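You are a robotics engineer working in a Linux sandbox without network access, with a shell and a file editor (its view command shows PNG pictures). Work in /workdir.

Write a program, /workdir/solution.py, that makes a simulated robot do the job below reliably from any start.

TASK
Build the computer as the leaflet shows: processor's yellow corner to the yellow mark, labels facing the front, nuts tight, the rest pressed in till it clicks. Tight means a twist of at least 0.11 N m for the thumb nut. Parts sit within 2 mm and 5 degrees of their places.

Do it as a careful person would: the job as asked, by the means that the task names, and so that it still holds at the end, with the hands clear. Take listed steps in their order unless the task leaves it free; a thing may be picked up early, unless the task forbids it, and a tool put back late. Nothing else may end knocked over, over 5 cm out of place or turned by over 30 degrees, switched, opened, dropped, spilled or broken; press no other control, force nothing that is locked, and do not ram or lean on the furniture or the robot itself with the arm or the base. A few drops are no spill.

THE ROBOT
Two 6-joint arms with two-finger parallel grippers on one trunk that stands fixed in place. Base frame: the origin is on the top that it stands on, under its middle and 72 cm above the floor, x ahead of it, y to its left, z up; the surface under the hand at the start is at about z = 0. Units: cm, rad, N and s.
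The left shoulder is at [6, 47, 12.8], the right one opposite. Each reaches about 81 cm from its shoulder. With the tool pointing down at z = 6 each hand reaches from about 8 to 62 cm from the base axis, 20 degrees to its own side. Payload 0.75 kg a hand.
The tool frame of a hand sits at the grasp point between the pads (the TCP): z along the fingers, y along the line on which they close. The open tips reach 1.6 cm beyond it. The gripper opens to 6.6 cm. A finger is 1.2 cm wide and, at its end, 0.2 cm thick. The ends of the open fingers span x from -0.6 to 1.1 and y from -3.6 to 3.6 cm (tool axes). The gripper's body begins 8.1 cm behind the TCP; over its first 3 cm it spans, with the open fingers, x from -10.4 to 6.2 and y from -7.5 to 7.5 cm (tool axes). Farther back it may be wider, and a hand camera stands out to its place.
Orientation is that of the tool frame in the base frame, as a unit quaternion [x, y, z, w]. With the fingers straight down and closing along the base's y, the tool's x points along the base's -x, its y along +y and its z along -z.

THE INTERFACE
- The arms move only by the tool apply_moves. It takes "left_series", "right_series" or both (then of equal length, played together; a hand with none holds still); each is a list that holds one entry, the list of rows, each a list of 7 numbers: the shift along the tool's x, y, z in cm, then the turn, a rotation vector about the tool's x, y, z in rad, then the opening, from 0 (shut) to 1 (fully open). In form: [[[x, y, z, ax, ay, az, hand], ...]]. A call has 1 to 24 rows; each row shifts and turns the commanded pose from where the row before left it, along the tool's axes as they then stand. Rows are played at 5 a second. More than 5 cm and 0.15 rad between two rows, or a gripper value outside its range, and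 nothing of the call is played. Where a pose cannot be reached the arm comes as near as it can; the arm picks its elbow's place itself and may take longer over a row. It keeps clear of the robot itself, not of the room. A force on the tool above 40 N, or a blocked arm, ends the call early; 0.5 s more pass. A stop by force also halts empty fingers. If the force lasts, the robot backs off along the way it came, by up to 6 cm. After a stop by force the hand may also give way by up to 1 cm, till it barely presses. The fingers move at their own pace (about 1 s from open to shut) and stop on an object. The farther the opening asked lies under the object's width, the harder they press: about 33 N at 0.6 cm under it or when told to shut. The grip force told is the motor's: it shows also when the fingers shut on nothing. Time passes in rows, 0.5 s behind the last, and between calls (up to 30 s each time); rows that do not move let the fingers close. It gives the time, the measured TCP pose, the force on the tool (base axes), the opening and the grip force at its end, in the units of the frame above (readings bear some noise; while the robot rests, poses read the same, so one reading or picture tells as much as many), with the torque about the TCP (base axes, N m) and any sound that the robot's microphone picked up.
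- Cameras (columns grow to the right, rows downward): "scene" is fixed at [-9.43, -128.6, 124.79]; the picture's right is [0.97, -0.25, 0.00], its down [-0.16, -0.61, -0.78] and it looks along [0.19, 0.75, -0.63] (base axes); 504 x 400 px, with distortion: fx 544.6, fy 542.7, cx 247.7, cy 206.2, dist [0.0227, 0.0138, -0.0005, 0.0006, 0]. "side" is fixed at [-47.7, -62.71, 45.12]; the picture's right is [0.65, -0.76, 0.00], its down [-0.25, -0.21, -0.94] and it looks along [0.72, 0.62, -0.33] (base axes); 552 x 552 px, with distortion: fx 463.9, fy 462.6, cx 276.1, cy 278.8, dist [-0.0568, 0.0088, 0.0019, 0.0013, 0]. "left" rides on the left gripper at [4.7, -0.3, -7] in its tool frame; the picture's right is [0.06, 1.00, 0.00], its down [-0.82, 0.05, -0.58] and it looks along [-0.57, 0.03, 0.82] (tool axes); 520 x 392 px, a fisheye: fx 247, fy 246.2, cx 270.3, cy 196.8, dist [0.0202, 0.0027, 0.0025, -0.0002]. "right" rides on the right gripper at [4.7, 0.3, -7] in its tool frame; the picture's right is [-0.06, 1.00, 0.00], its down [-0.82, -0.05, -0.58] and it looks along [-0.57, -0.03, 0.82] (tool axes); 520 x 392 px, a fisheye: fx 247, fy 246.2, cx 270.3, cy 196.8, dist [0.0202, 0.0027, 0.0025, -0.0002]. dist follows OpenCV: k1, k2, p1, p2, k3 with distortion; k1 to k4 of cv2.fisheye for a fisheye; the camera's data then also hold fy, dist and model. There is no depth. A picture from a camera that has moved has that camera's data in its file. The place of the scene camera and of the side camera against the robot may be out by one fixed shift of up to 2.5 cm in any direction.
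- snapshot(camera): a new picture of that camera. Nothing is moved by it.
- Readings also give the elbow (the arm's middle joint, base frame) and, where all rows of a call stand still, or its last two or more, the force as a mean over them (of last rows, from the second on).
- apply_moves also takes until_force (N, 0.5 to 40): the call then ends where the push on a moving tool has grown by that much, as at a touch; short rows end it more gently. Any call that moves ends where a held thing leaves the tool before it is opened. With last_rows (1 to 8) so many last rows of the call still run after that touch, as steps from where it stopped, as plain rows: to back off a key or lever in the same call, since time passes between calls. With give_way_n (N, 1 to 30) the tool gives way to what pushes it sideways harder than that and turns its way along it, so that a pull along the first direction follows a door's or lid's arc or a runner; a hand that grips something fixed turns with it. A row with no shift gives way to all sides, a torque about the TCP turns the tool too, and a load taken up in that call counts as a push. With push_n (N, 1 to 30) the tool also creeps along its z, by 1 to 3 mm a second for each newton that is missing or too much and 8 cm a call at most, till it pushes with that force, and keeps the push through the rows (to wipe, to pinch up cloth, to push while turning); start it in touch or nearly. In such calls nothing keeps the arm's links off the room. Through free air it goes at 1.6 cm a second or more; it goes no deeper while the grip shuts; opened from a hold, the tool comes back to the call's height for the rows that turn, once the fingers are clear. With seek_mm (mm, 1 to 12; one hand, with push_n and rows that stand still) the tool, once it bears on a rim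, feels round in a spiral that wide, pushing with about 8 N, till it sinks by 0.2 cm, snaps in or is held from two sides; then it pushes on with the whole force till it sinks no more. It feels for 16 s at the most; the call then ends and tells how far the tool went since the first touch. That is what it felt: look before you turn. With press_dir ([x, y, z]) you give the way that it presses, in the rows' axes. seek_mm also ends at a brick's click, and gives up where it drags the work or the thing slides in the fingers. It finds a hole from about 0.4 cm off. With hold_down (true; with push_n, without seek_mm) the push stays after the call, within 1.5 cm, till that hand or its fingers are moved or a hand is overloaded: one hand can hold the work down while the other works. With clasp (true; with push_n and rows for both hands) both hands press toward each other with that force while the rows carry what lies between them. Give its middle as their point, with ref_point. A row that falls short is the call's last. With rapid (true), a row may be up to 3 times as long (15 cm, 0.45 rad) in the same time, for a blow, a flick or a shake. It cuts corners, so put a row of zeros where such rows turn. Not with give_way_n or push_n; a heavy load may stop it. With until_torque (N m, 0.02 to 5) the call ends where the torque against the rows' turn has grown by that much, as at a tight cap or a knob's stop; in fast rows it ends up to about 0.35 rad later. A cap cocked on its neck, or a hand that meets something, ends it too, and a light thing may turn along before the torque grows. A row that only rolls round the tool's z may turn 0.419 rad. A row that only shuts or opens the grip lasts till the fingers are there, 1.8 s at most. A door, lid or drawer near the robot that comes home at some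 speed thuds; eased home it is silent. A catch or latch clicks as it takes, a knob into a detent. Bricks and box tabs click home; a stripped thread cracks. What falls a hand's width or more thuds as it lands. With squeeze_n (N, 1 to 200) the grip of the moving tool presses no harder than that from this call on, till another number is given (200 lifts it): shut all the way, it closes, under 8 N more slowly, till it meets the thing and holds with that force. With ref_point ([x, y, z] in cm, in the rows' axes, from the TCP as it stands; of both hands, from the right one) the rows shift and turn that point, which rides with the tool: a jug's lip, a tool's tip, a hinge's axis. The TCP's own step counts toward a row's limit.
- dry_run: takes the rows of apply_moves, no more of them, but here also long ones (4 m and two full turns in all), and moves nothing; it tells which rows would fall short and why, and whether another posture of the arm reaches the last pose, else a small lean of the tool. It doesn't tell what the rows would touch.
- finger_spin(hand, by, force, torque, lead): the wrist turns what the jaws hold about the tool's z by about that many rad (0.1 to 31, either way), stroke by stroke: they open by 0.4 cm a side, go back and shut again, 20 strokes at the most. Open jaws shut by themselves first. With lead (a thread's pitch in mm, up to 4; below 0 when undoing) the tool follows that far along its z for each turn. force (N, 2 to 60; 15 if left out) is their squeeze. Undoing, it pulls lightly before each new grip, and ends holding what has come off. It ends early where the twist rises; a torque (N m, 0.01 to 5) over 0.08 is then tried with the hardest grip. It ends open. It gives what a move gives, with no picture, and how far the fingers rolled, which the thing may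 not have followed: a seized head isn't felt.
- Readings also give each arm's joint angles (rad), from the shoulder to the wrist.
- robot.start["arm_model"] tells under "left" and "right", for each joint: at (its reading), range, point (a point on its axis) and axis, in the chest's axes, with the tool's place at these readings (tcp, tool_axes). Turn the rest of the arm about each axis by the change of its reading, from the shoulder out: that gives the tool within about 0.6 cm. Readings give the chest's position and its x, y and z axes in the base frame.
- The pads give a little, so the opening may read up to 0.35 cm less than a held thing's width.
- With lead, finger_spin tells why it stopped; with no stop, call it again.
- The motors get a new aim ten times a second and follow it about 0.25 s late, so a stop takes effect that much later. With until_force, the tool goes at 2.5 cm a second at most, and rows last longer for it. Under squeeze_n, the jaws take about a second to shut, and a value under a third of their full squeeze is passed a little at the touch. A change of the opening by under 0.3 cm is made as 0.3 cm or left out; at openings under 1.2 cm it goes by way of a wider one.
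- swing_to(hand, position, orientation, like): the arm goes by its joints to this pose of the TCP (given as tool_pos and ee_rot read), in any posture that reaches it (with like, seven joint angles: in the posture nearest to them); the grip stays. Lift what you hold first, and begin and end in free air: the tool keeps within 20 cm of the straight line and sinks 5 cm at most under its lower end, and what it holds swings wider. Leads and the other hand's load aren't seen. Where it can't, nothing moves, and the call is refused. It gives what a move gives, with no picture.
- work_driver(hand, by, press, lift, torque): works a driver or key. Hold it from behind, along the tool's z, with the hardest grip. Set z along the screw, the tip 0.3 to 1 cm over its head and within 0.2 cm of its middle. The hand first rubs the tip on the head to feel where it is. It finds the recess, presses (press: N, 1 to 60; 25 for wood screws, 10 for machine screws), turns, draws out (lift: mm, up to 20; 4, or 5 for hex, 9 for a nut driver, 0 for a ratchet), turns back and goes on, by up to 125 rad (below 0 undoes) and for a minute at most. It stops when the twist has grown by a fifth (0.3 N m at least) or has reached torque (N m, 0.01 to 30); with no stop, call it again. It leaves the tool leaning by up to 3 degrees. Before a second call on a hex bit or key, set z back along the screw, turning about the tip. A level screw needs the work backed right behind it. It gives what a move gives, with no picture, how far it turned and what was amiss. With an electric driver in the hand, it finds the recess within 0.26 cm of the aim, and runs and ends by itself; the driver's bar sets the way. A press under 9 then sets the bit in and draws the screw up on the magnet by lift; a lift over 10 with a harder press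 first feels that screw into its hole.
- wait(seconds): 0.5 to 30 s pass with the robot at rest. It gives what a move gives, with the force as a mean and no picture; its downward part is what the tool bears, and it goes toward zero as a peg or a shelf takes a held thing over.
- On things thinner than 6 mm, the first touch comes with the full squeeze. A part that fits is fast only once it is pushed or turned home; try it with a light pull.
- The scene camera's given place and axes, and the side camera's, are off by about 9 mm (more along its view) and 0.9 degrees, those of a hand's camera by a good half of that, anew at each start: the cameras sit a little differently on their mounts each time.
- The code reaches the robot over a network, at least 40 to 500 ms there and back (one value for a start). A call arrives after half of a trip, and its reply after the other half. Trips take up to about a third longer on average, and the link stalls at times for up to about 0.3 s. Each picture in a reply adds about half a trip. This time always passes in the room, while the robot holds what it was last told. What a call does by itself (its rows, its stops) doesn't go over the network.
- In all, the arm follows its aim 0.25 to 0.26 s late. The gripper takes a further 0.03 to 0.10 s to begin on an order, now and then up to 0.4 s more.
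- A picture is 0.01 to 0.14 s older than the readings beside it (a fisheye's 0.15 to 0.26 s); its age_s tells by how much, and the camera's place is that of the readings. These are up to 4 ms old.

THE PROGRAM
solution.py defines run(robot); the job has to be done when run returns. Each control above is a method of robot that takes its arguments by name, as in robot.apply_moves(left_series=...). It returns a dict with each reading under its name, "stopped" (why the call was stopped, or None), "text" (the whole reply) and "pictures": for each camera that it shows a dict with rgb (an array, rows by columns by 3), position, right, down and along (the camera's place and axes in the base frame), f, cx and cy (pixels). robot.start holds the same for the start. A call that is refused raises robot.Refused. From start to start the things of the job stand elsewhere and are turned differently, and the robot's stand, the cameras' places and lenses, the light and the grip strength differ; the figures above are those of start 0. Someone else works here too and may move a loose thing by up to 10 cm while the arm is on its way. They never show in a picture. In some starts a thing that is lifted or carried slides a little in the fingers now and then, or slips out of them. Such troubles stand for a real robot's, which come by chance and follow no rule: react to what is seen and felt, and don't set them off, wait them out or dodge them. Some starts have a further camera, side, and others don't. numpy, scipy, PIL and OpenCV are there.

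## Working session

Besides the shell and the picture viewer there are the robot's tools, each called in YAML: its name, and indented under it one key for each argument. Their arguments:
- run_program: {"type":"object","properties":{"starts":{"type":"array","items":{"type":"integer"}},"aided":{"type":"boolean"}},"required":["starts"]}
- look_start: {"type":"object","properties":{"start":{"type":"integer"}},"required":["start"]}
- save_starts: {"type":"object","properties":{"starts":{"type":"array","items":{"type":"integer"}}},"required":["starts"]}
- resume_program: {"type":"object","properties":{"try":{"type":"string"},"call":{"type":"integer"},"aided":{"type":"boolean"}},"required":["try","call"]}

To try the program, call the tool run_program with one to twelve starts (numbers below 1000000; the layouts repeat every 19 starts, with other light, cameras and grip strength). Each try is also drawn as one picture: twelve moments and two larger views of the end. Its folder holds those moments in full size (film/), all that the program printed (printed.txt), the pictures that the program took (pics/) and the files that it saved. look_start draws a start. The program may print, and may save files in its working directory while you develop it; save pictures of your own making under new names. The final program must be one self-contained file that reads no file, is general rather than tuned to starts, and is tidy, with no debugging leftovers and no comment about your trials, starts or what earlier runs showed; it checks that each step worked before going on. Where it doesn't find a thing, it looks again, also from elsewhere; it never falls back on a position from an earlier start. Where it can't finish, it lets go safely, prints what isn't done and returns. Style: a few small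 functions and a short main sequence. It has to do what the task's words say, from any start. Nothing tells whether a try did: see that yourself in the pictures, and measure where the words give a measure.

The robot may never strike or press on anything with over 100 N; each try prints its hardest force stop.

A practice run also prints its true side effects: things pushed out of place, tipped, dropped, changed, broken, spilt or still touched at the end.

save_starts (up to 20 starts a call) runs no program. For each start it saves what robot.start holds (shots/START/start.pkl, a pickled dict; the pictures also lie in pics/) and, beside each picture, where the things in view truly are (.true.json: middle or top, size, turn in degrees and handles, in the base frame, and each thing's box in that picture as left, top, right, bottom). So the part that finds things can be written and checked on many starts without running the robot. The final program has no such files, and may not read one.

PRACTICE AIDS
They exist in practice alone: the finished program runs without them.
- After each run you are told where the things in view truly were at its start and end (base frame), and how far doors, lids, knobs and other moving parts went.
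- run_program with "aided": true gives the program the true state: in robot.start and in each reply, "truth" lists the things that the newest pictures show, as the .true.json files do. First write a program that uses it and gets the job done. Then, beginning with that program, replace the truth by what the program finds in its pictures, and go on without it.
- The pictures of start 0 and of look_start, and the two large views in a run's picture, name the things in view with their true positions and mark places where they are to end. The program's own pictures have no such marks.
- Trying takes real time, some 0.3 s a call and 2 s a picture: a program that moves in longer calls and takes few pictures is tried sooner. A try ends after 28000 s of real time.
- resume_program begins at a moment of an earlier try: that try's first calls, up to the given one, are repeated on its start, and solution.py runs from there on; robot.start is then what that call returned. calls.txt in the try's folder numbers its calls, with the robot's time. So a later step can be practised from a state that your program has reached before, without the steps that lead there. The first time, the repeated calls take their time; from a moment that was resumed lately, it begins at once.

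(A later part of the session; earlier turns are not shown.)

```bash
cd /workdir; cat src/work.py
```

```text
from plan import *

import builtins; note = print; mark = lambda cell, tag: builtins.MARK(cell, tag)  # dbg


# ---------------------------------------------------------------- taking, passing and carrying parts

PAD = TIP - 0.4 * Z


def reach(arm, goal, step=2.5, exact=0.05):
    """Moves the tool straight to a pose, allowing for the error seen in the last pictures."""
    goal = goal @ inv(arm.trim)
    for attempt in range(7):
        path = arm.straight(goal, step)
        if not np.all(np.isfinite(path)) or not arm.follow(path):
            raise Trouble(f"the {arm.side} arm did not get there: {arm.reply['stopped']}")
        far, angle = apart(arm.tool, goal)
        within = exact + 0.008 * attempt
        if far < 2 * within and angle < 15 * within and np.hypot(*(arm.tool - goal)[:2, 3]) < within:
            return


def hold(arm, part, at, loose=0.3):
    part.put(at, loose, 0.05, loose, 0.025, loose / 2, 0.025, holder=arm, pivot=PAD)
    arm.load = part


def held_at(part):
    return part.holder.tool @ part.holder.trim @ part.at


def close_on(arm, part, number, grasp):
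    """Shuts the fingers on a part, which centres it between them; tells whether they hold it."""
    width, at = part.kind.grasps[1][number], held_at(part) if part.holder else part.at
    arm.grip(0)
    if not width - 0.5 < arm.width < width + 0.25:
        note('    width', arm.width)  # dbg
        arm.grip(arm.width + 1.2)
        return False
    hold(arm, part, from_twist(to_twist(inv(arm.tool @ arm.trim) @ at @ grasp) * (1, 0, 1, 0, 1, 0)) @ inv(grasp))
    part.grasp = number
    return True


def withdraw(arm):
    """Backs the open fingers off along their length, or upward where that is not possible."""
    tool = arm.tool @ arm.trim
    for goal in (tool @ shift(z=-3.5), shift(z=3.5) @ tool, tool @ shift(z=-2)):
        if np.all(np.isfinite(arm.straight(goal))):
            return reach(arm, goal, 1.2, 1)


def let_go(arm, gap):
    """Opens the fingers by a gap a side and backs off; the part is taken to stay where it is."""
    part, at = arm.load, held_at(arm.load)
    arm.grip(arm.width + 0.15 + 2 * gap)
    arm.load = None
    part.put(at, 0.2, 0.05)
    withdraw(arm)


def pick(cell, arm, part, shots, number, options):
    """Takes a lying part by the numbered grasp and lifts it."""
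    grasp, opening = part.kind.grasps[0][number], part.kind.grasps[1][number] + 2 * options.gap[number]
    aim, middle = options.at[number] @ grasp, carry(part.at, part.shape.middle)
    cell.clear_away(cell.other(arm))
    arm.grip(opening)
    cell.go(arm, arm.ik(aim @ shift(z=-3)))
    cell.widen(arm)
    part.put(options.at[number], 0.3, 0.05)
    if not refine(cell, shots + cell.shoot(arm), part) or np.linalg.norm(carry(part.at, part.shape.middle) - middle) > 0.6:
        raise Trouble(f"the {part.name} is not where it was")
    part.put(min(part.at @ part.kind.alike, key=lambda at: apart(at @ grasp, aim)[1]), 0.3, 0.05)
    arm.grip(opening)
    reach(arm, part.at @ grasp @ shift(z=-1.2), 1.2, 0.12)
    reach(arm, part.at @ grasp, 1.5, 0.07)
    if part.kind.lands:
        arm.line(shift(z=-0.1) @ arm.tool, push=-3 * Z)
    if not close_on(arm, part, number, grasp):
        withdraw(arm)
        raise Trouble(f"the {part.name} was missed")
    reach(arm, shift(z=4) @ arm.tool @ arm.trim, 1.0, 1)


def measure_held(cell, part):
    """Measures how a part sits in the hand, in a picture from each hand, searching where it has slid."""
    arm, shots = part.holder, cell.shoot(*cell.arms)
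    if arm.width < part.kind.grasps[1][part.grasp] - 0.5:
        raise Trouble(f"the {part.name} has slipped out")
    hold(arm, part, part.at)
    share = hits(measure(cell, shots, part, (12, 7, 4, 3, 2)), part).mean()
    if share < 0.45:
        first, evidence = part.at, [Evidence(shot, staged(shot, known(cell, [part]))) for shot in shots]
        tool = arm.tool @ arm.trim
        slides = [tool @ shift(*PAD + RANDOM.normal(size=3) * (0.5, 0, 0.5)) @ turn(1, RANDOM.normal() * 12) @ shift(*-PAD) @ part.base for _ in range(300)]
        off = to_twist(shift(*-PAD) @ inv(tool) @ match(evidence, part.shape, np.array(slides), 0.2, 0.04)[0] @ inv(part.base) @ shift(*PAD))
        hold(arm, part, shift(*PAD) @ from_twist(off * (1, 0, 1, 0, 1, 0)) @ shift(*-PAD) @ part.base)
        second = hits(measure(cell, shots, part, (6, 4, 3, 2)), part).mean()
        note('    searched', round(share, 2), round(second, 2), off)  # dbg
        if second < share + 0.08:
            hold(arm, part, first)
        share = max(share, second)
    if share < 0.25:
        raise Trouble(f"the {part.name} is not seen in the hand")
    return share


def hand_over(cell, part, number):
    """Passes the held part to the other hand, which takes it by the numbered grasp."""
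    giver, taker = part.holder, cell.other(part.holder)
    grasp, width = (column[number] for column in part.kind.grasps[:2])
    at = meeting(cell, part, giver, inv(part.at), grasp)
    if at is None:
        raise Trouble(f"no place to pass the {part.name} on")
    cell.clear_away(taker)
    cell.go(giver, giver.ik(at @ inv(part.at)))
    taker.grip(width + 2.4)
    cell.go(taker, taker.ik(held_at(part) @ grasp @ shift(z=-5)))
    for back, gap, exact in ((2.2, 1.2, 0.15), (0, 0.7, 0.1)):
        share = measure_held(cell, part)
        note('    passing', round(share, 2), carry(inv(part.at), TIP), to_twist(taker.trim)[:3])  # dbg
        taker.grip(width + 2 * gap)
        reach(taker, held_at(part) @ grasp @ shift(z=-back), 1.2, exact)
    if not close_on(taker, part, number, grasp):
        withdraw(taker)
        raise Trouble(f"the {part.name} was missed in passing it on")
    giver.load = None
    giver.grip(giver.width + 1.4)
    withdraw(giver)


def set_down(cell, part, at, gap):
    """Stands the held part on the table."""
    arm, tool = part.holder, at @ inv(part.at)
    cell.go(arm, arm.ik(shift(z=2.5) @ tool))
    reach(arm, shift(z=0.7) @ tool, 1.2, 0.2)
    arm.line(tool, 0.4, -2 * Z)
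    let_go(arm, gap)


# ---------------------------------------------------------------- fitting parts

def line_up(cell, part, seat):
    """Brings a held part right over its seat (in the board's frame), watched by both cameras."""
    arm, over = part.holder, lambda height: shift(z=part.kind.entry + height) @ cell.board.at @ seat @ inv(part.at)
    cell.go(arm, arm.ik(over(1.6)))
    watcher, foot = cell.other(arm), held_at(part)[None, :3, 3]
    shunned = cell.figure(arm) + cell.figure(arm, arm.ik(over(-part.kind.entry)))
    choices = np.concatenate([cell.viewpoints(watcher, foot, near, near + 8, shunned, 30, 15) for near in (13, 21)])
    telling_shots(cell, watcher, part, choices, 1, insight(cell, arm, None, part))
    for attempt in range(6):
        share = measure_held(cell, part)
        off = to_twist(inv(over(0.35) @ part.at) @ held_at(part))
        if attempt and np.hypot(*off[:2]) < 0.05 + 0.01 * attempt and np.linalg.norm(off[3:]) < 0.015 + 0.002 * attempt:
            break
        reach(arm, over(0.35), 1.0)
    note('  lined', attempt, round(share, 2), off[:3], np.degrees(off[3:]).round(1), 'tip', carry(inv(part.at), TIP))  # dbg


def press_in(arm, forces):
    """Presses harder and harder until there is a click."""
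    for force in forces:
        if not arm.clicked:
            arm.press(force)
            note(f"    {force}N {(carry(arm.tool @ arm.trim, TIP)[2] - PCB):.2f} {arm.reply[arm.side + '_contact_force'][2]:.0f}", 'CLICK' * arm.clicked, arm.reply['stopped'] or '', end='')  # dbg
    arm.follow([arm.joints], 0 * Z)


def insert(cell, part, seat):
    """Lowers a lined-up part into its socket and pushes it as far as the hold allows; tells whether it clicked."""
    arm, goal = part.holder, cell.board.at @ seat
    arm.clicked = False
    arm.line(shift(z=max(part.kind.entry - 0.55, 0)) @ goal @ inv(arm.trim @ part.at), 0.5, 0 * Z)
    note('    entered', (held_at(part) - goal)[:3, 3], end='')  # dbg
    press_in(arm, range(6, part.kind.push + 1, 6))
    note(' height', (held_at(part) - goal)[:3, 3])  # dbg
    if not arm.clicked and part.kind.entry > 0.5 and (held_at(part) - goal)[2, 3] > part.kind.entry - 0.17:
        reach(arm, shift(z=1.5) @ arm.tool @ arm.trim, 1.0, 1)
        raise Trouble(f"the {part.name} did not go in")
    return arm.clicked


def deliver(cell, part, shots):
    """Takes a part to its seat and fastens it, or takes it one leg nearer; tells whether it is fast."""
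    plan, final = next_leg(cell, part)
    note(part.name, ''.join(arm.side[0] for arm, _ in plan.chain), round(plan.cost, 1), 'tilt', round(np.degrees(np.arccos(-(plan.goal @ part.kind.grasps[0][plan.chain[-1][1]])[2, 2].clip(-1, 1)))), '' if final else 'relay')  # dbg
    if not part.holder:
        pick(cell, plan.chain[0][0], part, shots, plan.chain[0][1], plan.pick)
    for _, number in plan.chain[1:]:
        hand_over(cell, part, number)
    if not final:
        set_down(cell, part, plan.goal, plan.gap)
        return False
    seat = inv(cell.board.at) @ plan.goal
    line_up(cell, part, seat)
    mark(cell, 'over')  # dbg
    clicked = insert(cell, part, seat)
    let_go(part.holder, plan.gap)
    mark(cell, 'let')  # dbg
    return clicked or fasten(cell, part)


def hover(cell, part, tools, width):
    """Takes the better placed hand, open, to just above the best of some tool poses (part's frame); gives the arm and that pose."""
    poses = (seating(cell, part) @ part.kind.alike)[:, None] @ tools
    poses = shift(z=np.clip(offset(cell, part)[1], 0, part.kind.entry)) @ poses[poses[..., 2, 2] < -0.85]
    costs = [access(cell, arm, cell.board.at @ poses, np.full(len(poses), width), cell.ground([part]), 3)[0] + 10 * poses[:, 2, 2] for arm in cell.arms]
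    side, number = np.unravel_index(np.argmin(costs), np.shape(costs))
    if not np.isfinite(costs[side][number]):
        raise Trouble(f"no way to get at the {part.name}")
    arm = cell.arms[side]
    cell.clear_away(cell.other(arm))
    cell.go(arm, arm.ik(shift(z=2.8) @ cell.board.at @ poses[number]))
    cell.widen(arm)
    measure(cell, cell.shoot(arm), None, (8, 5, 3, 2))
    return arm, cell.board.at @ poses[number]


def press_home(cell, part):
    """Presses a part that lies in its socket with two fingertips; tells whether it clicked."""
    spot, axis, spread = part.kind.presser
    arm, aim = hover(cell, part, pose(np.roll(np.eye(3), axis - 1, 0), spot + 0.4 * Z) @ SWIVELS @ shift(*-TIP), spread)
    arm.grip(spread)
    reach(arm, aim, 1.0, 0.1)
    arm.clicked = False
    arm.line(shift(z=-0.4) @ arm.tool, 0.5, 0 * Z)
    press_in(arm, range(6, 31, 6))
    note(' pressed')  # dbg
    withdraw(arm)
    return arm.clicked


def twist_tight(arm):
    """Turns a seated nut on, slowly and with the middle of the pads; gives the greatest twist (N m) beyond the wrist's friction."""
    twists = []
    arm.roll(min(arm.aim[5], 2.0))
    centred = arm.tool @ arm.trim
    reach(arm, centred @ shift(x=-0.25), 1.0, 0.1)
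    arm.roll(arm.aim[5] + 0.1, 0.05)
    idle = arm.twist()
    arm.grip(0)
    for _ in range(8):
        if len(twists) < 4 or twists[-1] > 0.07:
            arm.roll(arm.aim[5] + 0.03, 0.015)
            twists.append(arm.twist() - idle)
    note('    twists', round(idle, 2), np.array(twists), arm.width)  # dbg
    arm.grip(2.7)
    reach(arm, centred, 1.0, 0.1)
    return np.sort(twists)[-2:].mean()


def tighten(cell, part):
    """Takes a nut that stands on its stud from straight above and turns it, stroke by stroke; tells whether it is tight."""
    arm, aim = hover(cell, part, (shift(z=4.45) @ DOWN @ shift(x=-0.08))[None], 1.77)
    arm.grip(2.7)
    reach(arm, shift(z=1.3) @ aim, 1.0, 0.12)
    reach(arm, aim, 1.0, 0.06)
    height, lowest, tight = arm.tool[2, 3], part.seat[2, 3] + 4.45 - arm.trim[2, 3], False
    for stroke in range(14):
        arm.roll(-2.85)
        arm.grip(0)
        if not 1.4 < arm.width < 2.0:
            break
        height = max(height - 0.06, lowest)
        arm.line(shift(z=height - arm.tool[2, 3]) @ arm.tool, push=-1.5 * Z)
        free = arm.roll(2.85, until_torque=0.08)
        arm.follow([arm.joints], 0 * Z)
        note(f"    {stroke} {arm.read[5]:.1f} {arm.tool[2, 3] - height:.2f}", end='')  # dbg
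        arm.grip(2.7)
        tight = not free and twist_tight(arm) > 0.11
        if tight:
            break
    arm.grip(2.7)
    withdraw(arm)
    return tight


def fasten(cell, part):
    """Presses or screws home a part that lies loose at its seat; tells whether that was done."""
    return tighten(cell, part) if part.shape is NUT else part.kind.presser and press_home(cell, part)


def seating(cell, part):
    """The seat of a part in the board's frame, turned as the part lies."""
    return min(part.seat @ part.kind.alike, key=lambda seat: apart(cell.board.at @ seat, part.at)[1])


def offset(cell, part):
    """How a lying part is off its seat: sideways and upward (cm) and in angle (degrees)."""
    off = inv(cell.board.at @ seating(cell, part)) @ part.at
    return np.hypot(*off[:2, 3]), off[2, 3], np.degrees(np.arccos(min(off[2, 2], 1))) if part.kind.alike is ROUND else apart(off, np.eye(4))[1]


def advance(cell, part):
    """Takes the next step with a part, by where it is; tells whether it is built in."""
    if part.holder:
        return deliver(cell, part, None)
    shots = pinpoint(cell, part)
    aside, up, angle = offset(cell, part)
    if aside < 3: note('  seen', np.array([aside, up, angle]))  # dbg
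    if part.shape in (PROCESSOR, SINK):
        return (aside < 0.15 and up < 0.1 and angle < 2.5) or deliver(cell, part, shots)
    return fasten(cell, part) if aside < 0.35 and up < part.kind.entry + 0.2 and angle < 10 else deliver(cell, part, shots)


def recover(cell, part):
    """Brings the hands and what is known back into order after a step that failed."""
    arm = part.holder
    if arm and (arm.width < part.kind.grasps[1][part.grasp] - 0.5 or "left the tool" in (arm.reply["stopped"] or "")):
        part.put(shift(*held_at(part)[:2, 3]), 1)
        arm.load = None


def install(cell, part):
    """Builds one part in; from then on it counts as a piece of the board."""
    for _ in range(4):
        try:
            if advance(cell, part):
                at = seating(cell, part)
                cell.board.shape, part.base = Shape(*cell.board.shape.solids, *[solid.moved(at) for solid in part.shape.solids]), None
                return
        except Trouble as trouble:
            print(f"{part.name}: trying again, as {trouble}")
            mark(cell, 'trouble')  # dbg
            recover(cell, part)
    raise Trouble(f"the {part.name} could not be built in")
```

```bash
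cd /workdir; cat src/geo.py src/arm.py src/vision.py
```

```text
import functools
import itertools

import cv2
import numpy as np
from scipy.spatial.transform import Rotation

X, Y, Z = np.eye(3)


# ---------------------------------------------------------------- poses (4 x 4 matrices, cm)

def pose(rot=np.eye(3), at=(0, 0, 0)):
    rot, at = np.asarray(rot, float), np.asarray(at, float)
    out = np.zeros(np.broadcast_shapes(rot.shape[:-2], at.shape[:-1]) + (4, 4))
    out[..., :3, :3], out[..., :3, 3], out[..., 3, 3] = rot, at, 1
    return out


def shift(x=0.0, y=0.0, z=0.0):
    return pose(at=(x, y, z))


def rot(axis, angle):
    """Rotation matrices about the coordinate axis 0, 1 or 2."""
    c, s, i, j = np.cos(angle), np.sin(angle), (axis + 1) % 3, (axis + 2) % 3
    out = np.zeros(np.shape(angle) + (3, 3))
    out[..., axis, axis], out[..., i, i], out[..., j, j], out[..., j, i], out[..., i, j] = 1, c, c, s, -s
    return out


def turn(axis, degrees):
    return pose(rot(axis, np.radians(degrees)))


def inv(m):
    back = np.swapaxes(m[..., :3, :3], -1, -2)
    return pose(back, -(back @ m[..., :3, 3:])[..., 0])


def carry(m, points):
    return np.asarray(points, float) @ np.swapaxes(m[..., :3, :3], -1, -2) + (m[..., None, :3, 3] if m.ndim > 2 else m[:3, 3])


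def from_twist(v):
    return pose(cv2.Rodrigues(np.asarray(v[3:6], float))[0], v[:3])


def to_twist(m):
    return np.r_[m[:3, 3], Rotation.from_matrix(m[:3, :3]).as_rotvec()]


def unit(v):
    return v / (np.linalg.norm(v, axis=-1, keepdims=True) + 1e-12)


def wrap(angle):
    return (angle + np.pi) % (2 * np.pi) - np.pi


def apart(a, b):
    """Distance (cm) and angle (degrees) between two poses."""
    v = to_twist(inv(a) @ b)
    return np.linalg.norm(v[:3]), np.degrees(np.linalg.norm(v[3:]))


def heading(m, axis=0):
    return np.degrees(np.arctan2(m[1, axis], m[0, axis]))


class Guess:
    """Six numbers under estimation, with their prior spreads (cm and rad)."""

    def __init__(self, *spread):
        self.value, self.spread = np.zeros(6), np.repeat(spread, 6 // len(spread)).astype(float)


def adjoint(m):
    """Turns a twist in the frame m into one in the base frame."""
    out = np.kron(np.eye(2), m[:3, :3])
    out[:3, 3:] = np.cross(m[:3, 3], m[:3, :3].T).T
    return out


DOWN = turn(1, 180)
from geo import *


# ---------------------------------------------------------------- the arms

JOINT_LOW = np.array([-3.0, -1.75, 0.45, -2.9, 0.25, -2.95])
JOINT_HIGH = np.array([3.0, 1.18, 2.9, 2.9, 2.12, 2.95])
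STIFFNESS = np.array([200.0, 280.0, 300.0, 30.0, 60.0, 20.0])   # N m / rad
FRICTION = np.array([4.0, 14.0, 9.0, 2.0, 3.0, 4.0]) * 1e-3     # rad by which a moving joint trails its aim
ELBOW_KINK, FULL_WIDTH = 0.196, 6.6


class Lens:
    """A hand's fisheye camera."""

    def __init__(self, picture):
        self.focus, self.scale, self.centre = picture["f"], (picture["f"], picture["fy"]), (picture["cx"], picture["cy"])
        self.bend, self.size = [*picture["dist"][::-1], 1], np.array(picture["rgb"].shape[1::-1])

    def project(self, points):
        off = np.hypot(points[..., :1], points[..., 1:2]) + 1e-9
        angle = np.arctan2(off, points[..., 2:])
        return (points[..., :2] * (angle * np.polyval(self.bend, angle ** 2) / off) * self.scale + self.centre).astype(np.float32)

    def rays(self, pixels):
        flat = (pixels - self.centre) / self.scale
        off = angle = np.linalg.norm(flat, axis=-1, keepdims=True) + 1e-9
        for _ in range(5):
            angle = off / np.polyval(self.bend, angle ** 2)
        return np.concatenate([flat * np.sin(angle) / off, np.cos(angle)], -1)

    def inside(self, pixels, margin=3):
        lit = np.linalg.norm(pixels - self.centre, axis=-1) < 1.06 * self.focus - margin
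        return lit & np.all((pixels > margin) & (pixels < self.size - 1 - margin), -1)


class Arm:
    """One arm. Its joints are the readings plus offsets that the hand's camera calibrates."""

    def __init__(self, robot, side):
        self.robot, self.side = robot, side
        model = robot.start["arm_model"][side]
        points = np.array(model["point"] + [model["tcp"]]) + robot.start["chest position"]
        self.root = points[1]
        self.links = [np.linalg.norm(points[a] - points[b]) for a, b in ((1, 3), (3, 5), (5, 7))]
        self.offset, self.footing, self.mount_error = Guess(0.035), Guess(0.5, 0.5, 0.2, 1e-6, 1e-6, 1e-6), Guess(0.3, 0.012)
        self.lean, self.opening, self.gain, self.pressing, self.clicked = np.zeros(6), 1.0, np.ones(3, np.float32), 0, False
        self.take(robot.start)
        self.aim, self.bias, self.trim = self.read + self.sag(self.read), np.zeros(6), np.eye(4)
        camera = robot.start["pictures"][side]
        axes = Rotation.from_matrix(np.array([camera[k] for k in ("right", "down", "along")]).T).as_matrix()
        self.mount, self.lens, self.load = inv(self.tool) @ pose(axes, camera["position"]), Lens(camera), None

    def take(self, reply):
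        self.reply = reply
        tool = pose(Rotation.from_quat(reply[self.side + "_ee_rot"]).as_matrix(), reply[self.side + "_tool_pos"])
        self.read = self.ik(shift(*self.footing.value[:3]) @ tool)
        self.width = reply[self.side + "_grip_width"]

    @property
    def shoulder(self):
        return self.root + self.footing.value[:3]

    @property
    def joints(self):
        return self.read + self.offset.value

    @property
    def tool(self):
        return self.fk(self.joints)

    def frames(self, q):
        """Tool pose, a point on each joint's axis, and the axes."""
        base = rot(2, q[..., 0])
        upper = base @ rot(1, q[..., 1] - np.pi / 2 + ELBOW_KINK)
        fore = base @ rot(1, q[..., 1] + q[..., 2] - np.pi / 2)
        rolled = fore @ rot(0, q[..., 3])
        hand = rolled @ rot(1, q[..., 4]) @ rot(0, q[..., 5]) @ rot(1, np.pi / 2)
        elbow = self.shoulder + self.links[0] * upper[..., 0]
        wrist = elbow + self.links[1] * fore[..., 0]
        shoulder = np.broadcast_to(self.shoulder, elbow.shape)
        return (pose(hand, wrist + self.links[2] * hand[..., 2]),
                np.stack([shoulder, shoulder, elbow, wrist, wrist, wrist], -2),
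                np.stack([base[..., 2], base[..., 1], base[..., 1], fore[..., 0], rolled[..., 1], hand[..., 2]], -2))

    def fk(self, q):
        return self.frames(q)[0]

    def jacobian(self, q, point=None):
        tool, points, axes = self.frames(q)
        return np.r_[np.cross(axes, (tool[:3, 3] if point is None else point) - points).T, axes.T]

    def ik(self, tool):
        """Joints for tool poses (nan where out of reach), with the elbow up and the wrist not flipped."""
        upper, fore, hand = self.links
        wrist = tool[..., :3, 3] - hand * tool[..., :3, 2] - self.shoulder
        reach, flat = np.linalg.norm(wrist, axis=-1), np.hypot(wrist[..., 0], wrist[..., 1])
        with np.errstate(invalid="ignore"):
            bend = np.arccos((reach ** 2 - upper ** 2 - fore ** 2) / (2 * upper * fore))
        rise = np.arctan2(wrist[..., 2], flat) + np.arctan2(fore * np.sin(bend), upper + fore * np.cos(bend))
        swing = np.arctan2(wrist[..., 1], wrist[..., 0])
        rest = np.swapaxes(rot(2, swing) @ rot(1, bend - rise), -1, -2) @ tool[..., :3, :3] @ rot(1, -np.pi / 2)
        return np.stack([swing, np.pi / 2 - ELBOW_KINK - rise, bend + ELBOW_KINK,
                         np.arctan2(rest[..., 1, 0], -rest[..., 2, 0]), np.arccos(np.clip(rest[..., 0, 0], -1, 1)),
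                         np.arctan2(rest[..., 0, 1], rest[..., 0, 2])], -1)

    def reaches(self, q):
        read = q - self.offset.value
        return np.all((read > JOINT_LOW) & (read < JOINT_HIGH), -1)

    def sag(self, q):
        points = self.frames(q)[1]
        out = np.linalg.norm((points[3] - points[[0, 2]])[:, :2], axis=1)
        return np.array([0, -4.0e-4 * out[0], -2.0e-4 * out[1], 0, 0, 0])

    def rows(self, aims):
        rows = []
        for a, b in itertools.pairwise(aims):
            for count in itertools.count(1):
                poses = self.fk(np.linspace(a, b, count + 1))
                steps = np.array([to_twist(m) for m in inv(poses[:-1]) @ poses[1:]])
                if np.linalg.norm(steps[:, :3], axis=1).max() < 4.5 and np.linalg.norm(steps[:, 3:], axis=1).max() < 0.145:
                    break
            rows += [[float(v) for v in step] + [float(self.opening)] for step in steps]
        return rows

    def play(self, rows, **options):
        for i in range(0, len(rows), 24):
            self.take(self.robot.apply_moves(**{self.side + "_series": [rows[i:i + 24]]}, **options))
            self.clicked |= any(line.startswith("heard") and ("snap" in line or "click" in line) for line in self.reply["text"].splitlines())
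            if self.reply["stopped"]:
                self.aim = self.read
                return False
        return True

    def follow(self, path, push=None):
        """Takes the joints along path, leading each by what gravity and friction hold back.

        Where the tool may touch something, push is the force (N) that it is to exert.
        """
        q, lean, aims = self.read, self.lean, [self.aim]
        extra = 0 if push is None else self.jacobian(path[-1])[:3].T @ push / 100 / STIFFNESS
        for goal in np.asarray(path) - self.offset.value:
            way = np.sign(goal - q)
            lean = lean + way * np.clip(0.9 - lean * way, 0, None) * np.clip(np.abs(goal - q) / 1.2e-3 - 0.25, 0, 1)
            q = goal
            aims.append(q + self.sag(q) + self.bias + lean * FRICTION + extra)
        self.aim, self.pressing = aims[-1], 0
        played = self.play(self.rows(aims + aims[-1:]))
        lag = self.aim - self.read - self.sag(self.read) - self.bias - extra
        self.lean = np.clip(lag / FRICTION, -1, 1)
        if played and push is None:
            self.bias = self.bias + lag - self.lean * FRICTION
        return played

    def press(self, force, **options):
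        """Presses straight down with a force (N), which takes the commanded pose along."""
        before = self.tool
        if self.play(self.rows([self.aim] * 9), push_n=force, press_dir=(-before[2, :3]).tolist(), **options):
            gone = (self.tool - before)[:3, 3] * (1 if options else Z) - (force - self.pressing) / 28 * Z
            self.aim, self.pressing = self.aim + np.linalg.solve(self.jacobian(self.aim), np.r_[gone, 0, 0, 0]), force

    def roll(self, angle, step=0.4, **options):
        """Turns the last joint alone to an angle; tells whether it got there."""
        count = int(abs(angle - self.aim[5]) / step) + 1
        row, self.aim = [0.0] * 5 + [float(angle - self.aim[5]) / count, float(self.opening)], np.r_[self.aim[:5], angle]
        return self.play([row] * count, **options)

    def twist(self):
        """The torque (N m) that the tool exerts about its own axis."""
        return -np.dot(self.reply[self.side + "_wrist_torque"], self.tool[:3, 2])

    def grip(self, width):
        """Moves the fingers, with the aim eased so that the arm does not creep meanwhile."""
        aims = [self.aim, self.aim - 0.7 * self.lean * FRICTION]
        rows, self.aim, self.lean = self.rows(aims), aims[1], 0.3 * self.lean
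        self.opening = min(width / FULL_WIDTH, 1.0)
        self.play(rows + self.rows([self.aim] * 3))

    def straight(self, goal, step=2.5, start=None):
        """Joints along the straight way to a tool pose."""
        start = self.tool if start is None else start
        far, angle = apart(start, goal)
        twist = to_twist(inv(start) @ goal)
        return self.ik(np.array([start @ from_twist(twist * part) for part in np.linspace(0, 1, int(max(far / step, angle / 8)) + 2)[1:]]))

    def line(self, goal, step=2.5, push=None):
        return self.follow(self.straight(goal, step), push)

    def swept(self, a, b, step=3.5):
        """Joints along an even turn of all joints."""
        coarse = self.fk(np.linspace(a, b, 6))[:, :3, 3]
        count = max(5 * np.linalg.norm(np.diff(coarse, axis=0), axis=1).max() / step, np.abs(b - a).max() / 0.12)
        return np.linspace(a, b, int(count) + 2)[1:]
from solid import *


# ---------------------------------------------------------------- pictures

def tone(rgb):
    """Log brightness and two tints."""
    return np.log(np.asarray(rgb, np.float32) + 15) @ np.float32([[1 / 3, 1, -0.5], [1 / 3, -1, -0.5], [1 / 3, 0, 1]])


LOOKS = np.float32([np.resize(looks, (3, 5)) for looks in MATERIALS.values()])
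TONES, SPREADS = tone(LOOKS[..., :3]), LOOKS[..., [3, 4, 4]]
WIDTHS = np.log(SPREADS / SPREADS[0]).sum(-1) + np.log(np.float32([[len(looks)] for looks in MATERIALS.values()]))
WIDTHS[INDEX["table"], 1] += 2


def misfit(tones, material):
    """How unlikely the tones are for a material (negative log likelihood)."""
    off = (((tones[..., None, :] - TONES[material]) / SPREADS[material]) ** 2).sum(-1)
    return (3 * np.log1p(off / 5) + WIDTHS[material]).min(-1)


CONTRAST = ~np.eye(len(INDEX), dtype=bool) & (np.arange(len(INDEX)) > 0)
for one, two in (("black", "metal"), ("black", "blades"), ("grey", "metal"), ("orange", "blades"), ("board", "green")):
    CONTRAST[INDEX[one], INDEX[two]] = CONTRAST[INDEX[two], INDEX[one]] = False


class Stance:
    """An arm at the moment of a picture, with the small error that its calibration leaves."""

    def __init__(self, arm, q=None):
        self.arm, self.error = arm, Guess(0.06, 0.003)
        self.read, self.width = (arm.read, arm.width) if q is None else (q - arm.offset.value, 6.6)

    def tool(self):
        """The tool's pose, and how each guess moves it."""
        tool, points, axes = self.arm.frames(self.read + self.arm.offset.value)
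        links = [(self.arm.offset, np.r_[np.cross(points, axes).T, axes.T]),
                 (self.arm.footing, np.eye(6)), (self.error, adjoint(tool))]
        return tool @ from_twist(self.error.value), links


class Shot:
    """A picture from a hand's camera, taken or only thought of."""

    def __init__(self, side, stances):
        self.side, self.stances, self.lens = side, stances, stances[side].arm.lens

    def expose(self, picture):
        """Takes in the picture, with the table's colour as the white balance."""
        arm, sample = self.stances[self.side].arm, picture["rgb"][::6, ::6].reshape(-1, 3)
        for tolerance in (0.25, 0.12):
            table = np.linalg.norm((tone(sample * arm.gain) - TONES[INDEX["table"], 0])[:, 1:], axis=1) < tolerance
            if table.mean() > 0.1:
                arm.gain = np.sqrt(arm.gain * LOOKS[INDEX["table"], 0, :3] / np.median(sample[table], 0)).astype(np.float32)
        self.rgb, self.glare = picture["rgb"] * arm.gain, picture["rgb"].min(-1) > 240
        return self

    def camera(self):
        arm = self.stances[self.side].arm
        tool, links = self.stances[self.side].tool()
        camera = tool @ arm.mount @ from_twist(arm.mount_error.value)
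        return camera, links + [(arm.mount_error, adjoint(camera))]


def trace(placed, origin, rays):
    """Distance to, and material of, what the rays meet first among (shape, pose) pairs."""
    distance, material = np.full(len(rays), np.inf), np.zeros(len(rays), int)
    for shape, at in placed:
        far, solid = shape.cast((origin - at[:3, 3]) @ at[:3, :3], rays @ at[:3, :3])
        nearer = far < distance
        distance[nearer], material[nearer] = far[nearer], shape.materials[solid[nearer]]
    return distance, material


# ---------------------------------------------------------------- fitting shapes to their outlines in pictures

class Outline:
    """The points of a body's edges that a shot should show as a change of material."""

    def __init__(self, shot, body, placed, spacing):
        self.shot, self.body = shot, body
        shape, camera, at = body.shape, shot.camera()[0], body.place(shot)[0]
        marks, eye = shape.marks, (camera[:3, 3] - at[:3, 3]) @ at[:3, :3]
        sight = marks[:, :3] - eye
        pixel = np.linalg.norm(sight, axis=1) / shot.lens.focus
        keep = (sight * marks[:, 6:9]).sum(1) * (sight * marks[:, 9:12]).sum(1) < 0
        keep &= marks[:, 13] * spacing * pixel < np.linalg.norm(np.cross(unit(sight), marks[:, 3:6]), axis=1)
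        marks = marks[keep]
        self.marks = marks[shot.lens.inside(shot.lens.project(carry(inv(camera) @ at, marks[:, :3])))]
        points, across = self.in_camera()
        far = np.linalg.norm(points, axis=1)
        rays = unit(unit(points) + np.array([-1.6, -0.05, 1.6])[:, None, None] * across / shot.lens.focus)
        distance, material = (a.reshape(3, -1) for a in trace(placed, camera[:3, 3], rays.reshape(-1, 3) @ camera[:3, :3].T))
        own = shape.materials[self.marks[:, 12].astype(int)]
        keep = (distance[1] > far - 0.12) & (distance[2] > far - 0.3) & (material[0] == own) & CONTRAST[own, material[2]]
        self.marks, self.inner, self.outer = self.marks[keep], own[keep], material[2, keep]

    def in_camera(self):
        """The points, and the directions that lead out of the solid across the line of sight."""
        m = inv(self.shot.camera()[0]) @ self.body.place(self.shot)[0]
        points = carry(m, self.marks[:, :3])
        across = unit(np.cross(points, self.marks[:, 3:6] @ m[:3, :3].T))
        centres = carry(m, self.body.shape.centres[self.marks[:, 12].astype(int)])
        return points, across * -np.sign((across * centres).sum(1, keepdims=True))

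    def slopes(self, about=0):
        """By how many pixels a twist of the body moves each point across its edge."""
        (points, across), camera = self.in_camera(), self.shot.camera()[0]
        push = across @ camera[:3, :3].T * self.shot.lens.focus / np.linalg.norm(points, axis=1, keepdims=True)
        return np.c_[push, np.cross(carry(camera, points) - about, push)]

    def measure(self, reach):
        """Pixels from each point to its edge in the picture (nan: none)."""
        points, across = self.in_camera()
        steps = np.arange(-reach - 2, reach + 3)
        pixels = self.shot.lens.project(unit(points)[:, None] + across[:, None] * steps[:, None] / self.shot.lens.focus)
        rgb = cv2.remap(self.shot.rgb, pixels, None, cv2.INTER_LINEAR, borderMode=cv2.BORDER_REPLICATE)
        slope = np.linalg.norm(rgb[:, 2:] - rgb[:, :-2], axis=-1)
        tones = tone(rgb)
        inner, outer = misfit(tones, self.inner[:, None]), misfit(tones, self.outer[:, None])
        before, here, after = slope[:, :-2], slope[:, 1:-1], slope[:, 2:]
        turn_over = (inner - outer)[:, 4:] - (inner - outer)[:, :-4]
        merit = np.log(here + 1) - 0.35 * (inner[:, :-4] + outer[:, 4:]) - 1.5 * (steps[2:-2] / reach) ** 2
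        merit[(here < before) | (here < after) | (here < 14) | (turn_over < 1.5) | (inner[:, :-4] + outer[:, 4:] > 5)] = -np.inf
        best = np.arange(len(points)), merit.argmax(1)
        found = steps[2:-2][best[1]] + 0.5 * (after - before)[best] / ((2 * here - before - after)[best] + 1e-6)
        self.found = np.where(np.isfinite(merit[best]), found, np.nan)
        return self.found


def solve(outlines, guesses, reach):
    """One robust Gauss-Newton step of the guesses."""
    slots = {guess: slice(6 * i, 6 * i + 6) for i, guess in enumerate(guesses)}
    prior = np.concatenate([guess.spread for guess in guesses]) ** -2.0
    values, step, terms = np.concatenate([guess.value for guess in guesses]), np.zeros(len(prior)), []
    for outline in outlines:
        found, slopes = outline.measure(reach), outline.slopes()
        chain = np.zeros((6, len(prior)))
        for sign, (_, links) in ((1, outline.body.place(outline.shot)), (-1, outline.shot.camera())):
            for guess, twists in links:
                if guess in slots:
                    chain[:, slots[guess]] += sign * twists
        terms.append((found[np.isfinite(found)], slopes[np.isfinite(found)], chain))
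    for scale in np.array([0.5, 0.35, 0.25, 0.2]) * reach:
        normal, pull = np.diag(prior), -prior * values
        for found, slopes, chain in terms:
            weight = 1 / (1 + ((found - slopes @ (chain @ step)) / scale) ** 2) ** 2 / (1 + scale ** 2)
            normal += chain.T @ (slopes.T * weight @ slopes) @ chain
            pull += chain.T @ (slopes.T @ (weight * found))
        step = np.linalg.solve(normal, pull)
    for guess in guesses:
        guess.value = guess.value + step[slots[guess]]
```

```bash
cd /workdir; cat src/model.py src/world.py src/parts.py src/space.py
```

```text
from vision import *

# The board's frame lies on the table under its middle, x away from the robot. A part's frame lies
# under its foot and is turned as the board's when the part is built in.
PCB = 2.06
STUDS = [(x, y) for y in (-4.0, 5.4) for x in (4.8, -1.2)]
BOARD = Shape(box("black", -10, 10, -15.5, 15.5, 0.4, PCB - 1.2), *[solid.moved(shift(z=PCB)) for solid in (
    box("board", -9.5, 9.5, -6.0, 15.0, -0.16, 0),
    block("black", 1.8, 0.7, 4.48, 4.52, 0, 0.35), block("gold", 1.8, 0.7, 3.35, 3.35, 0.3, 0.36),
    *[block("black", 1.8, y, 4.48, 0.35, 0.3, 0.5) for y in (-1.385, 2.785)],
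    prism("yellow", [(-0.05, 4.04), (-1.52, 4.04), (-1.52, 2.56)], 0, 0.02),
    block("black", -2.88, 7.13, 1.4, 2.0, 0, 0.19), block("white", -2.2, -5.39, 3.6, 1.04, 0, 1.2),
    disc("black", -6.59, 12.74, 2.45, 0, 0.38), disc("white", -8.0, 9.73, 1.72, 0, 0.45), disc("unknown", -8.0, 9.73, 1.25, 0, 0.46),
    block("black", 3.22, 9.84, 9.16, 0.8, 0, 1.06), block("black", 6.42, 13.74, 4.05, 0.8, 0, 1.06),
    *[block("black", x, 1.11, 0.7, 14.0, 0, 0.55) for x in (-5.6, -7.8)],
    *[block("white", x, y, 0.57, 0.33, 0.6, 1.43) for x in (-5.6, -7.8) for y in (-5.82, 8.04)],
    *[block("black", x, -11.0, 1.66, 8.0, -1.2, 1.78) for x in (-4, 4)],
    *[block("black", 5.72, 4.5 - 1.25 * i, 0.6, 0.8, 0, 0.32) for i in range(7)],
    *[disc("metal", 6.62, 4.5 - 1.25 * i, 0.66, 0, 0.8) for i in range(7)],
    *[block("metal", 8.62, y, 2.0, wide, 0, top) for y, wide, top in
      ((6.11, 1.8, 2.82), (3.8, 1.6, 1.62), (1.4, 1.6, 2.62), (-1.8, 3.2, 1.4), (-4.6, 1.6, 3.01))],
    *[disc("metal", x, y, wide, 0, top) for x, y in STUDS for wide, top in ((0.88, 1.13), (0.5, 2.2))])])

PROCESSOR = Shape(block("green", 0, 0, 3.75, 3.75, 0, 0.11), block("grey", 0, 0, 2.92, 2.92, 0.11, 0.41),
                  prism("yellow", [(-1.44, 1.44), (-0.35, 1.44), (-1.44, 0.35)], 0.4, 0.42))
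COIN = Shape(disc("metal", 0, 0, 2.0, 0, 0.3), disc("grey", 0, 0, 2.0, 0.2, 0.31))
BEEPER = Shape(disc("black", 0, 0, 1.2, 0, 1.19), disc("grey", 0, 0, 0.26, 1.1, 1.21))
NUT = Shape(disc("metal", 0, 0, 0.9, 0, 2.6), disc("black", 0, 0, 1.77, 2.61, 3.99))
SINK = Shape(block("metal", 0, 0, 3.0, 3.0, 0, 0.4), block("metal", 0, 0, 5.62, 7.55, 0.4, 3.02),
             *[block("black", 0, y, 7.65, 1.38, 0.44, 0.64) for y in (-4.74, 4.74)],
             *[block("black", x, 0, 0.24, 5.64, 3.02, 3.42) for x in (-2.7, 2.7)],
             *[block("black", 0, y, 5.64, 0.24, 3.02, 3.42) for y in (-2.7, 2.7)])
FAN = Shape(prism("black", [(a * x, b * y) for a, b in ((2.48, 2.25), (2.25, 2.48)) for x in (1, -1) for y in (1, -1)], 0, 1.5),
            disc("blades", 0, 0, 4.6, 1.4, 1.51), disc("orange", 0, 0, 1.7, 1.4, 1.52))
MEMORY = Shape(block("board", 0, 0, 0.13, 13.33, 0, 3.12), block("red", 0, 0, 0.57, 12.65, 0.65, 3.39),
               box("white", -0.3, 0, 0.2, 4.9, 1.3, 2.9))
GRAPHICS = Shape(box("black", -7.3, 7.21, -0.08, 0.08, 0.78, 6.46), box("gold", -3.05, 5.47, -0.08, 0.08, 0, 0.78),
                 box("blue", -6.2, 5.06, 0.08, 1.5, 1.38, 6.18), box("metal", 7.21, 7.3, -0.12, 1.54, 0.93, 7.03))
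NETWORK = Shape(box("green", -3.55, 3.45, -0.08, 0.08, 0.75, 5.61), box("gold", -1.07, 2.36, -0.08, 0.08, 0.03, 0.75),
                box("metal", 3.45, 3.54, -0.12, 1.55, 0.93, 6.2))
DRIVE = Shape(block("black", 0, 0, 0.7, 7, 0, 10), box("white", -0.37, 0, -2.82, 2.82, 3.39, 7.6), box("blue", -0.37, 0, -2.82, 2.82, 7.6, 9.46))
TRAY = Shape(block("pink", 0, 0, 21.5, 21, 0, 0.6), *[block("pink", x, -6, 1.6, 7.9, 0.6, 2.6) for x in (2.5, 7.1)],
             *[disc("metal", -1.5, y, 0.4, 0.6, 1.2) for y in (8.5, 5, 1.5, -2)],
             block("pink", -7.5, 6.5, 2, 2, 0.6, 1.3), block("pink", -7.6, 1.7, 1.2, 1.2, 0.6, 1.3))
RACK = Shape(block("pink", 0, 0, 21.5, 21, 0, 0.6), *[block("pink", 0, y, 2.8, 1.65, 0.6, 2.5) for y in (-7.25, -2.75)],
             *[block("pink", 0, y, 2.8, 1.2, 0.6, 2.5) for y in (1.75, 6.75)])
DESK = Shape(box("table", -38.8, 41.2, -60, 60, -3, 0), box("unknown", -60, 44, 60.5, 75, -3, 90), box("unknown", 42, 55, -90, 75, -3, 90))
LEAFLET = Shape(*[solid.moved(turn(1, 30)) for solid in (box("white", 0, 0.2, -21.1, 21.1, 0, 30), box("unknown", -0.02, 0.1, -20, 20, 1.2, 28.5))],
                prism("unknown", [(1.5, -22), (1.5, 22), (20, -22), (20, 22)], 0, 2))
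STAND = Shape(*[prism("black", [(6 + 11.2 * np.cos(a), y + 11.2 * np.sin(a)) for a in np.radians(np.arange(22.5, 360, 45))], 0, 0.6) for y in (47, -47)],
              *[disc("unknown", 6, y, 16, 0, 17) for y in (47, -47)],
              *[box("unknown", -15, 0, y - 6, y + 6, 0, 9) for y in (47, -47)],
              disc("unknown", 0, 0, 12, 0, 14), box("unknown", -15, 3, -3.5, 3.5, 0, 90))
from model import *
from arm import *


# ---------------------------------------------------------------- the robot's own shape

def finger(sign):
    def section(z, x0, x1, y0, y1):
        return [(x, sign * y, z) for x in (x0, x1) for y in (y0, y1)]
    middle, knuckle = section(-2.5, -1.665, 1.645, 0.42, 2.01), section(-4.6, -2.9, 3.0, 0.55, 2.85)
    return Shape(Solid("black", section(1.61, -0.155, 0.84, 0, 0.15) + middle), Solid("unknown", middle + knuckle),
                 Solid("unknown", knuckle + section(-7.6, -2.9, 2.9, 0.55, 2.85)))


FINGERS = {sign: finger(sign) for sign in (1, -1)}
HAND = Shape(box("unknown", -2.5, 2.5, -7.5, 7.5, -12.5, -7.6), box("unknown", -10.5, -2.5, -2.4, 2.4, -14, -8.1),
             box("unknown", 3.5, 6.3, -1.3, 1.3, -10.5, -7.05), box("unknown", -3.5, 3.5, -3.5, 3.5, -23, -13))
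LINK = Shape(box("unknown", -3, 33, -3.3, 3.3, -3.3, 3.3))


def hand_shapes(tool, width):
    return [(FINGERS[sign], tool @ shift(y=sign * width / 2)) for sign in (1, -1)] + [(HAND, tool)]


def limbs(arm, q, width, tool):
    """Shapes and poses of an arm's fingers, hand and links."""
    _, points, axes = arm.frames(q)
    out = hand_shapes(tool, width)
    for i in (1, 2):
        along = unit(points[i + 1] - points[i])
        out.append((LINK, pose(np.c_[along, axes[i], np.cross(along, axes[i])], points[i])))
    return out


class Finger:
    def __init__(self, side, sign):
        self.side, self.sign, self.shape = side, sign, FINGERS[sign]

    def place(self, shot):
        stance = shot.stances[self.side]
        tool, links = stance.tool()
        return tool @ shift(y=self.sign * stance.width / 2), links


# ---------------------------------------------------------------- things

class Body:
    """A thing that lies in the base frame, or in the tool frame of the arm that holds it."""

    def __init__(self, name, shape):
        self.name, self.shape, self.base, self.holder = name, shape, None, None

    def put(self, at, *spread, holder=None, pivot=None):
        self.base, self.holder, self.error = at, holder, Guess(*spread)
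        self.pivot = shift(*(at[:3, 3] if pivot is None else pivot))

    @property
    def at(self):
        return self.pivot @ from_twist(self.error.value) @ inv(self.pivot) @ self.base

    def place(self, shot):
        frame, links = shot.stances[self.holder.side].tool() if self.holder else (np.eye(4), [])
        return frame @ self.at, links + [(self.error, adjoint(frame @ self.pivot))]


def staged(shot, bodies):
    """All that is known to be in the room at the time of a shot."""
    placed = [(body.shape, body.place(shot)[0]) for body in bodies if body.base is not None]
    for stance in shot.stances.values():
        placed += limbs(stance.arm, stance.read + stance.arm.offset.value, stance.width, stance.tool()[0])
    return placed


def stance_errors(shots):
    return [stance.error for shot in shots for stance in shot.stances.values()]


def fit(shots, bodies, measured, guesses, reaches=(8, 5, 3, 2), spacing=lambda body: 3):
    """Adjusts the guesses until the outlines of the measured bodies match the shots; gives these outlines."""
    for reach in reaches:
        outlines = []
        for shot in shots:
            placed = staged(shot, bodies)
            outlines += [Outline(shot, body, placed, spacing(body)) for body in measured]
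        outlines = [outline for outline in outlines if len(outline.marks)]
        for _ in range(2):
            solve(outlines, list(dict.fromkeys(guesses)), reach)
    return outlines


def hits(outlines, body=None):
    """For each expected edge point, whether it was found in its place."""
    return np.concatenate([np.abs(outline.found) < 1.2 for outline in outlines if body in (None, outline.body)] + [[False]])
from space import *


# ---------------------------------------------------------------- the parts and the ways to hold them

ROUND = pose(rot(2, np.radians(np.arange(0, 360, 15))))
SQUARE, TWOFOLD, KEYED = ROUND[::6], ROUND[::12], ROUND[:1]
SWIVELS = np.concatenate([pose(rot(1, np.radians(np.arange(0, 360, 10)))) @ flip for flip in TWOFOLD])


class Kind:
    """A sort of part.

    alike: the turns under which it is the same. entry: how far above its seat it meets its socket.
    presser: the point and the spread (along x or y) of two fingertips that press it home.
    grips: the point between the pads, the closing axis, the width, how far the tips pass that point, and a cost.
    """

    def __init__(self, name, shape, alike, entry, presser, *grips, push=30, lands=False):
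        self.name, self.shape, self.alike, self.entry, self.presser, self.grips = name, shape, alike, entry, presser, grips
        self.push, self.lands = push, lands

    def grasps(self):
        """Tool poses in the part's frame, with their widths and costs."""
        out, points = [], self.shape.frame_points(0.5)
        for spot, axis, width, depth, cost in self.grips:
            tools = pose(np.roll(np.eye(3), axis - 1, 0), spot) @ SWIVELS @ shift(*(depth * Z - TIP))
            free = outside(hand_shapes(np.eye(4), width + 0.2), carry(inv(tools), points)).min(1) > 0
            out += [(tool, width, cost) for tool in tools[free]]
        return [np.array(column) for column in zip(*out)]


KINDS = {kind.name: kind for kind in (
    Kind("beeper", BEEPER, ROUND, 0.45, ((0, 0, 1.2), 0, 0), ((0, 0, 0.85), 0, 1.2, 0.3, 0)),
    Kind("coin cell", COIN, ROUND, 0.3, ((0, 0, 0.31), 0, 0.8), ((0, 0, 0.15), 0, 2.0, 0.15, 0), push=0),
    Kind("processor", PROCESSOR, KEYED, 0.2, None, *[((0, 0, 0.26), axis, 2.92, 0.04, 0) for axis in (0, 1)], push=12, lands=True),
    Kind("heat sink", SINK, TWOFOLD, 1.1, None, ((0, 0, 2.2), 0, 5.62, 0.8, 0), push=6),
    Kind("thumb nut", NUT, ROUND, 0.87, None, ((0, 0, 3.3), 0, 1.77, 0.5, 0), push=6),
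    Kind("fan", FAN, SQUARE, 0.4, ((0, 0, 1.5), 0, 0.6), ((0, 0, 0.95), 0, 4.96, 0.4, 0)),
    Kind("memory stick", MEMORY, KEYED, 1.4, ((0, 0, 3.39), 1, 5),
         *[((0, y, 2.6), 0, 0.57, 0.9, abs(y)) for y in (0, -4, 4)], *[((0, y, 1.7), 2, 3.39, 0.2, 3) for y in (-2, 2)]),
    Kind("network card", NETWORK, KEYED, 0.8, ((0.65, 0, 5.61), 0, 2.5),
         *[((x, 0, z), 1, 0.16, 0.8, cost) for x, z, cost in ((0.65, 4.7, 0), (-1, 4.7, 1.5), (-2.6, 4.7, 3), (-2.6, 3.2, 3), (-2.6, 1.7, 3))],
         *[((x, 0, 2.82), 2, 5.58, 0.4, 2) for x in (1.5, -0.2)], ((-2.3, 0, 3.18), 2, 4.86, 0.3, 3),
         *[((3.5, 0.95, z), 0, 0.09, 0.5, 2) for z in (3.5, 5.4)]),
    Kind("graphics card", GRAPHICS, KEYED, 0.8, ((1.2, 0, 6.46), 0, 5),
         *[((x, 0.71, 5.2), 1, 1.58, 1.0, abs(x - 0.6)) for x in (0.6, -4.5)], ((-0.5, 0.8, 3.78), 2, 4.8, 0.3, 3)),
    Kind("drive", DRIVE, KEYED, 2.8, ((0, 0, 10), 1, 4), *[((0, y, z), 0, 0.7, 1.1, abs(y)) for y, z in ((0, 8.7), (-2.3, 5), (2.3, 5))]))}


class Part(Body):
    """A part, its seat on the board, and where a holder offers it."""

    def __init__(self, name, seat, mat=None, home=None):
        super().__init__(name, KINDS[name].shape)
        self.kind, self.seat, self.mat, self.home, self.grasp = KINDS[name], shift(*seat), mat, home, None


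def kit(tray, rack):
    """All parts in the leaflet's order."""
    return [Part("beeper", (-8.0, 9.73, PCB)),
            Part("coin cell", (-6.59, 12.74, PCB + 0.1), tray, shift(-7.6, 1.7, 1.3)),
            Part("processor", (1.8, 0.7, PCB + 0.35), tray, shift(-7.5, 6.5, 1.3) @ turn(2, 80)),
            Part("heat sink", (1.8, 0.7, PCB + 0.72)),
            *[Part("thumb nut", (*STUDS[i], PCB + 1.33), tray, shift(-1.5, y, 0.6)) for i, y in ((0, -2), (3, 1.5), (1, 5), (2, 8.5))],
            Part("fan", (1.8, 0.7, PCB + 3.74)),
            *[Part("memory stick", (x, 1.11, PCB + 0.1), rack, shift(0, y, 0.6) @ turn(2, 90)) for x, y in ((-5.6, -7.25), (-7.8, -2.75))],
            Part("network card", (5.78, 13.74, PCB + 0.3), rack, shift(0, 1.75, 0.6)),
            Part("graphics card", (2.0, 9.84, PCB + 0.3), rack, shift(0, 6.7, 0.6)),
            *[Part("drive", (x, -11.0, PCB - 1.0), tray, shift(home, -6, 0.6)) for x, home in ((4, 7.1), (-4, 2.5))]]
from search import *


# ---------------------------------------------------------------- free space

class Ground:
    """The height of everything in the room, as it is and widened by several radii."""
    CELL, CORNER, SIZE, RADII = 0.15, np.array([-16.0, -76.0]), (660, 1010), (0, 0.15, 0.3, 0.6, 1.05, 1.8, 3.0)

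    def __init__(self, placed):
        self.maps = [np.zeros(self.SIZE, np.float32)]
        for shape, at in placed:
            for solid in shape.solids:
                self.paint(carry(at, solid.points), solid.planes @ inv(at))
        for grow in np.round(np.diff(self.RADII) / self.CELL).astype(int):
            self.maps.append(cv2.dilate(self.maps[-1], cv2.getStructuringElement(cv2.MORPH_ELLIPSE, (2 * grow + 1,) * 2)))
        self.maps = np.stack(self.maps, -1)

    def paint(self, points, planes):
        cells = np.round((points[:, :2] - self.CORNER) / self.CELL).astype(np.int32)
        low, high = cells.min(0).clip(0), np.minimum(cells.max(0) + 1, self.SIZE)
        if np.all(high > low) and points[:, 2].max() > 0:
            mask = cv2.fillConvexPoly(np.zeros(high - low, np.uint8), cv2.convexHull((cells - low)[:, ::-1].astype(np.int32)), 1)
            x, y = np.ogrid[low[0]:high[0], low[1]:high[1]]
            top = np.full(mask.shape, points[:, 2].max())
            for a, b, c, d in planes[planes[:, 2] > 0.4]:
                top = np.minimum(top, -(a * (x * self.CELL + self.CORNER[0]) + b * (y * self.CELL + self.CORNER[1]) + d) / c)
            self.maps[0][x, y] = np.maximum(self.maps[0][x, y], top * mask)

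    def heights(self, points):
        cells = np.round((points[..., :2] - self.CORNER) / self.CELL).astype(int).clip(0, np.array(self.SIZE) - 1)
        return self.maps[cells[..., 0], cells[..., 1]]

    def height(self, points):
        return self.heights(points)[..., 0]

    def room(self, points):
        """About how far points are from things, with height counting threefold; below 0 inside."""
        above = (points[..., 2:].astype(np.float32) - self.heights(points)) * 3
        side = np.hypot(np.float32((0,) + self.RADII[:-1]), above.clip(0)).min(-1).clip(None, self.RADII[-1])
        return np.where(above[..., 0] < 0, above[..., 0] / 3, side)


FINGER_POINTS = np.r_[Shape(FINGERS[1].solids[0]).frame_points(0.6), Shape(*FINGERS[1].solids[1:]).frame_points(2.4)]
HAND_POINTS = np.r_[FINGER_POINTS, FINGER_POINTS * (1, -1, 1), HAND.frame_points(3.2)]
HAND_SIDES = np.outer(np.r_[np.repeat((0.5, -0.5), len(FINGER_POINTS)), np.zeros(len(HAND_POINTS) - 2 * len(FINGER_POINTS))], Y)
HAND_PADS = np.clip(0.13 * (0.6 - HAND_POINTS[:, 2]), 0, 1.3)
TIP = np.array([0.34, 0, 1.6])


def hand_points(tools, width):
    return (HAND_POINTS + np.multiply.outer(width, HAND_SIDES)) @ np.swapaxes(tools[..., :3, :3], -1, -2) + tools[..., None, :3, 3]


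def outside(placed, points):
    """How far points are outside all of some (shape, pose) pairs, at least."""
    return np.min([shape.depth(carry(inv(at), points).astype(np.float32)).min(-1) for shape, at in placed], 0)
```

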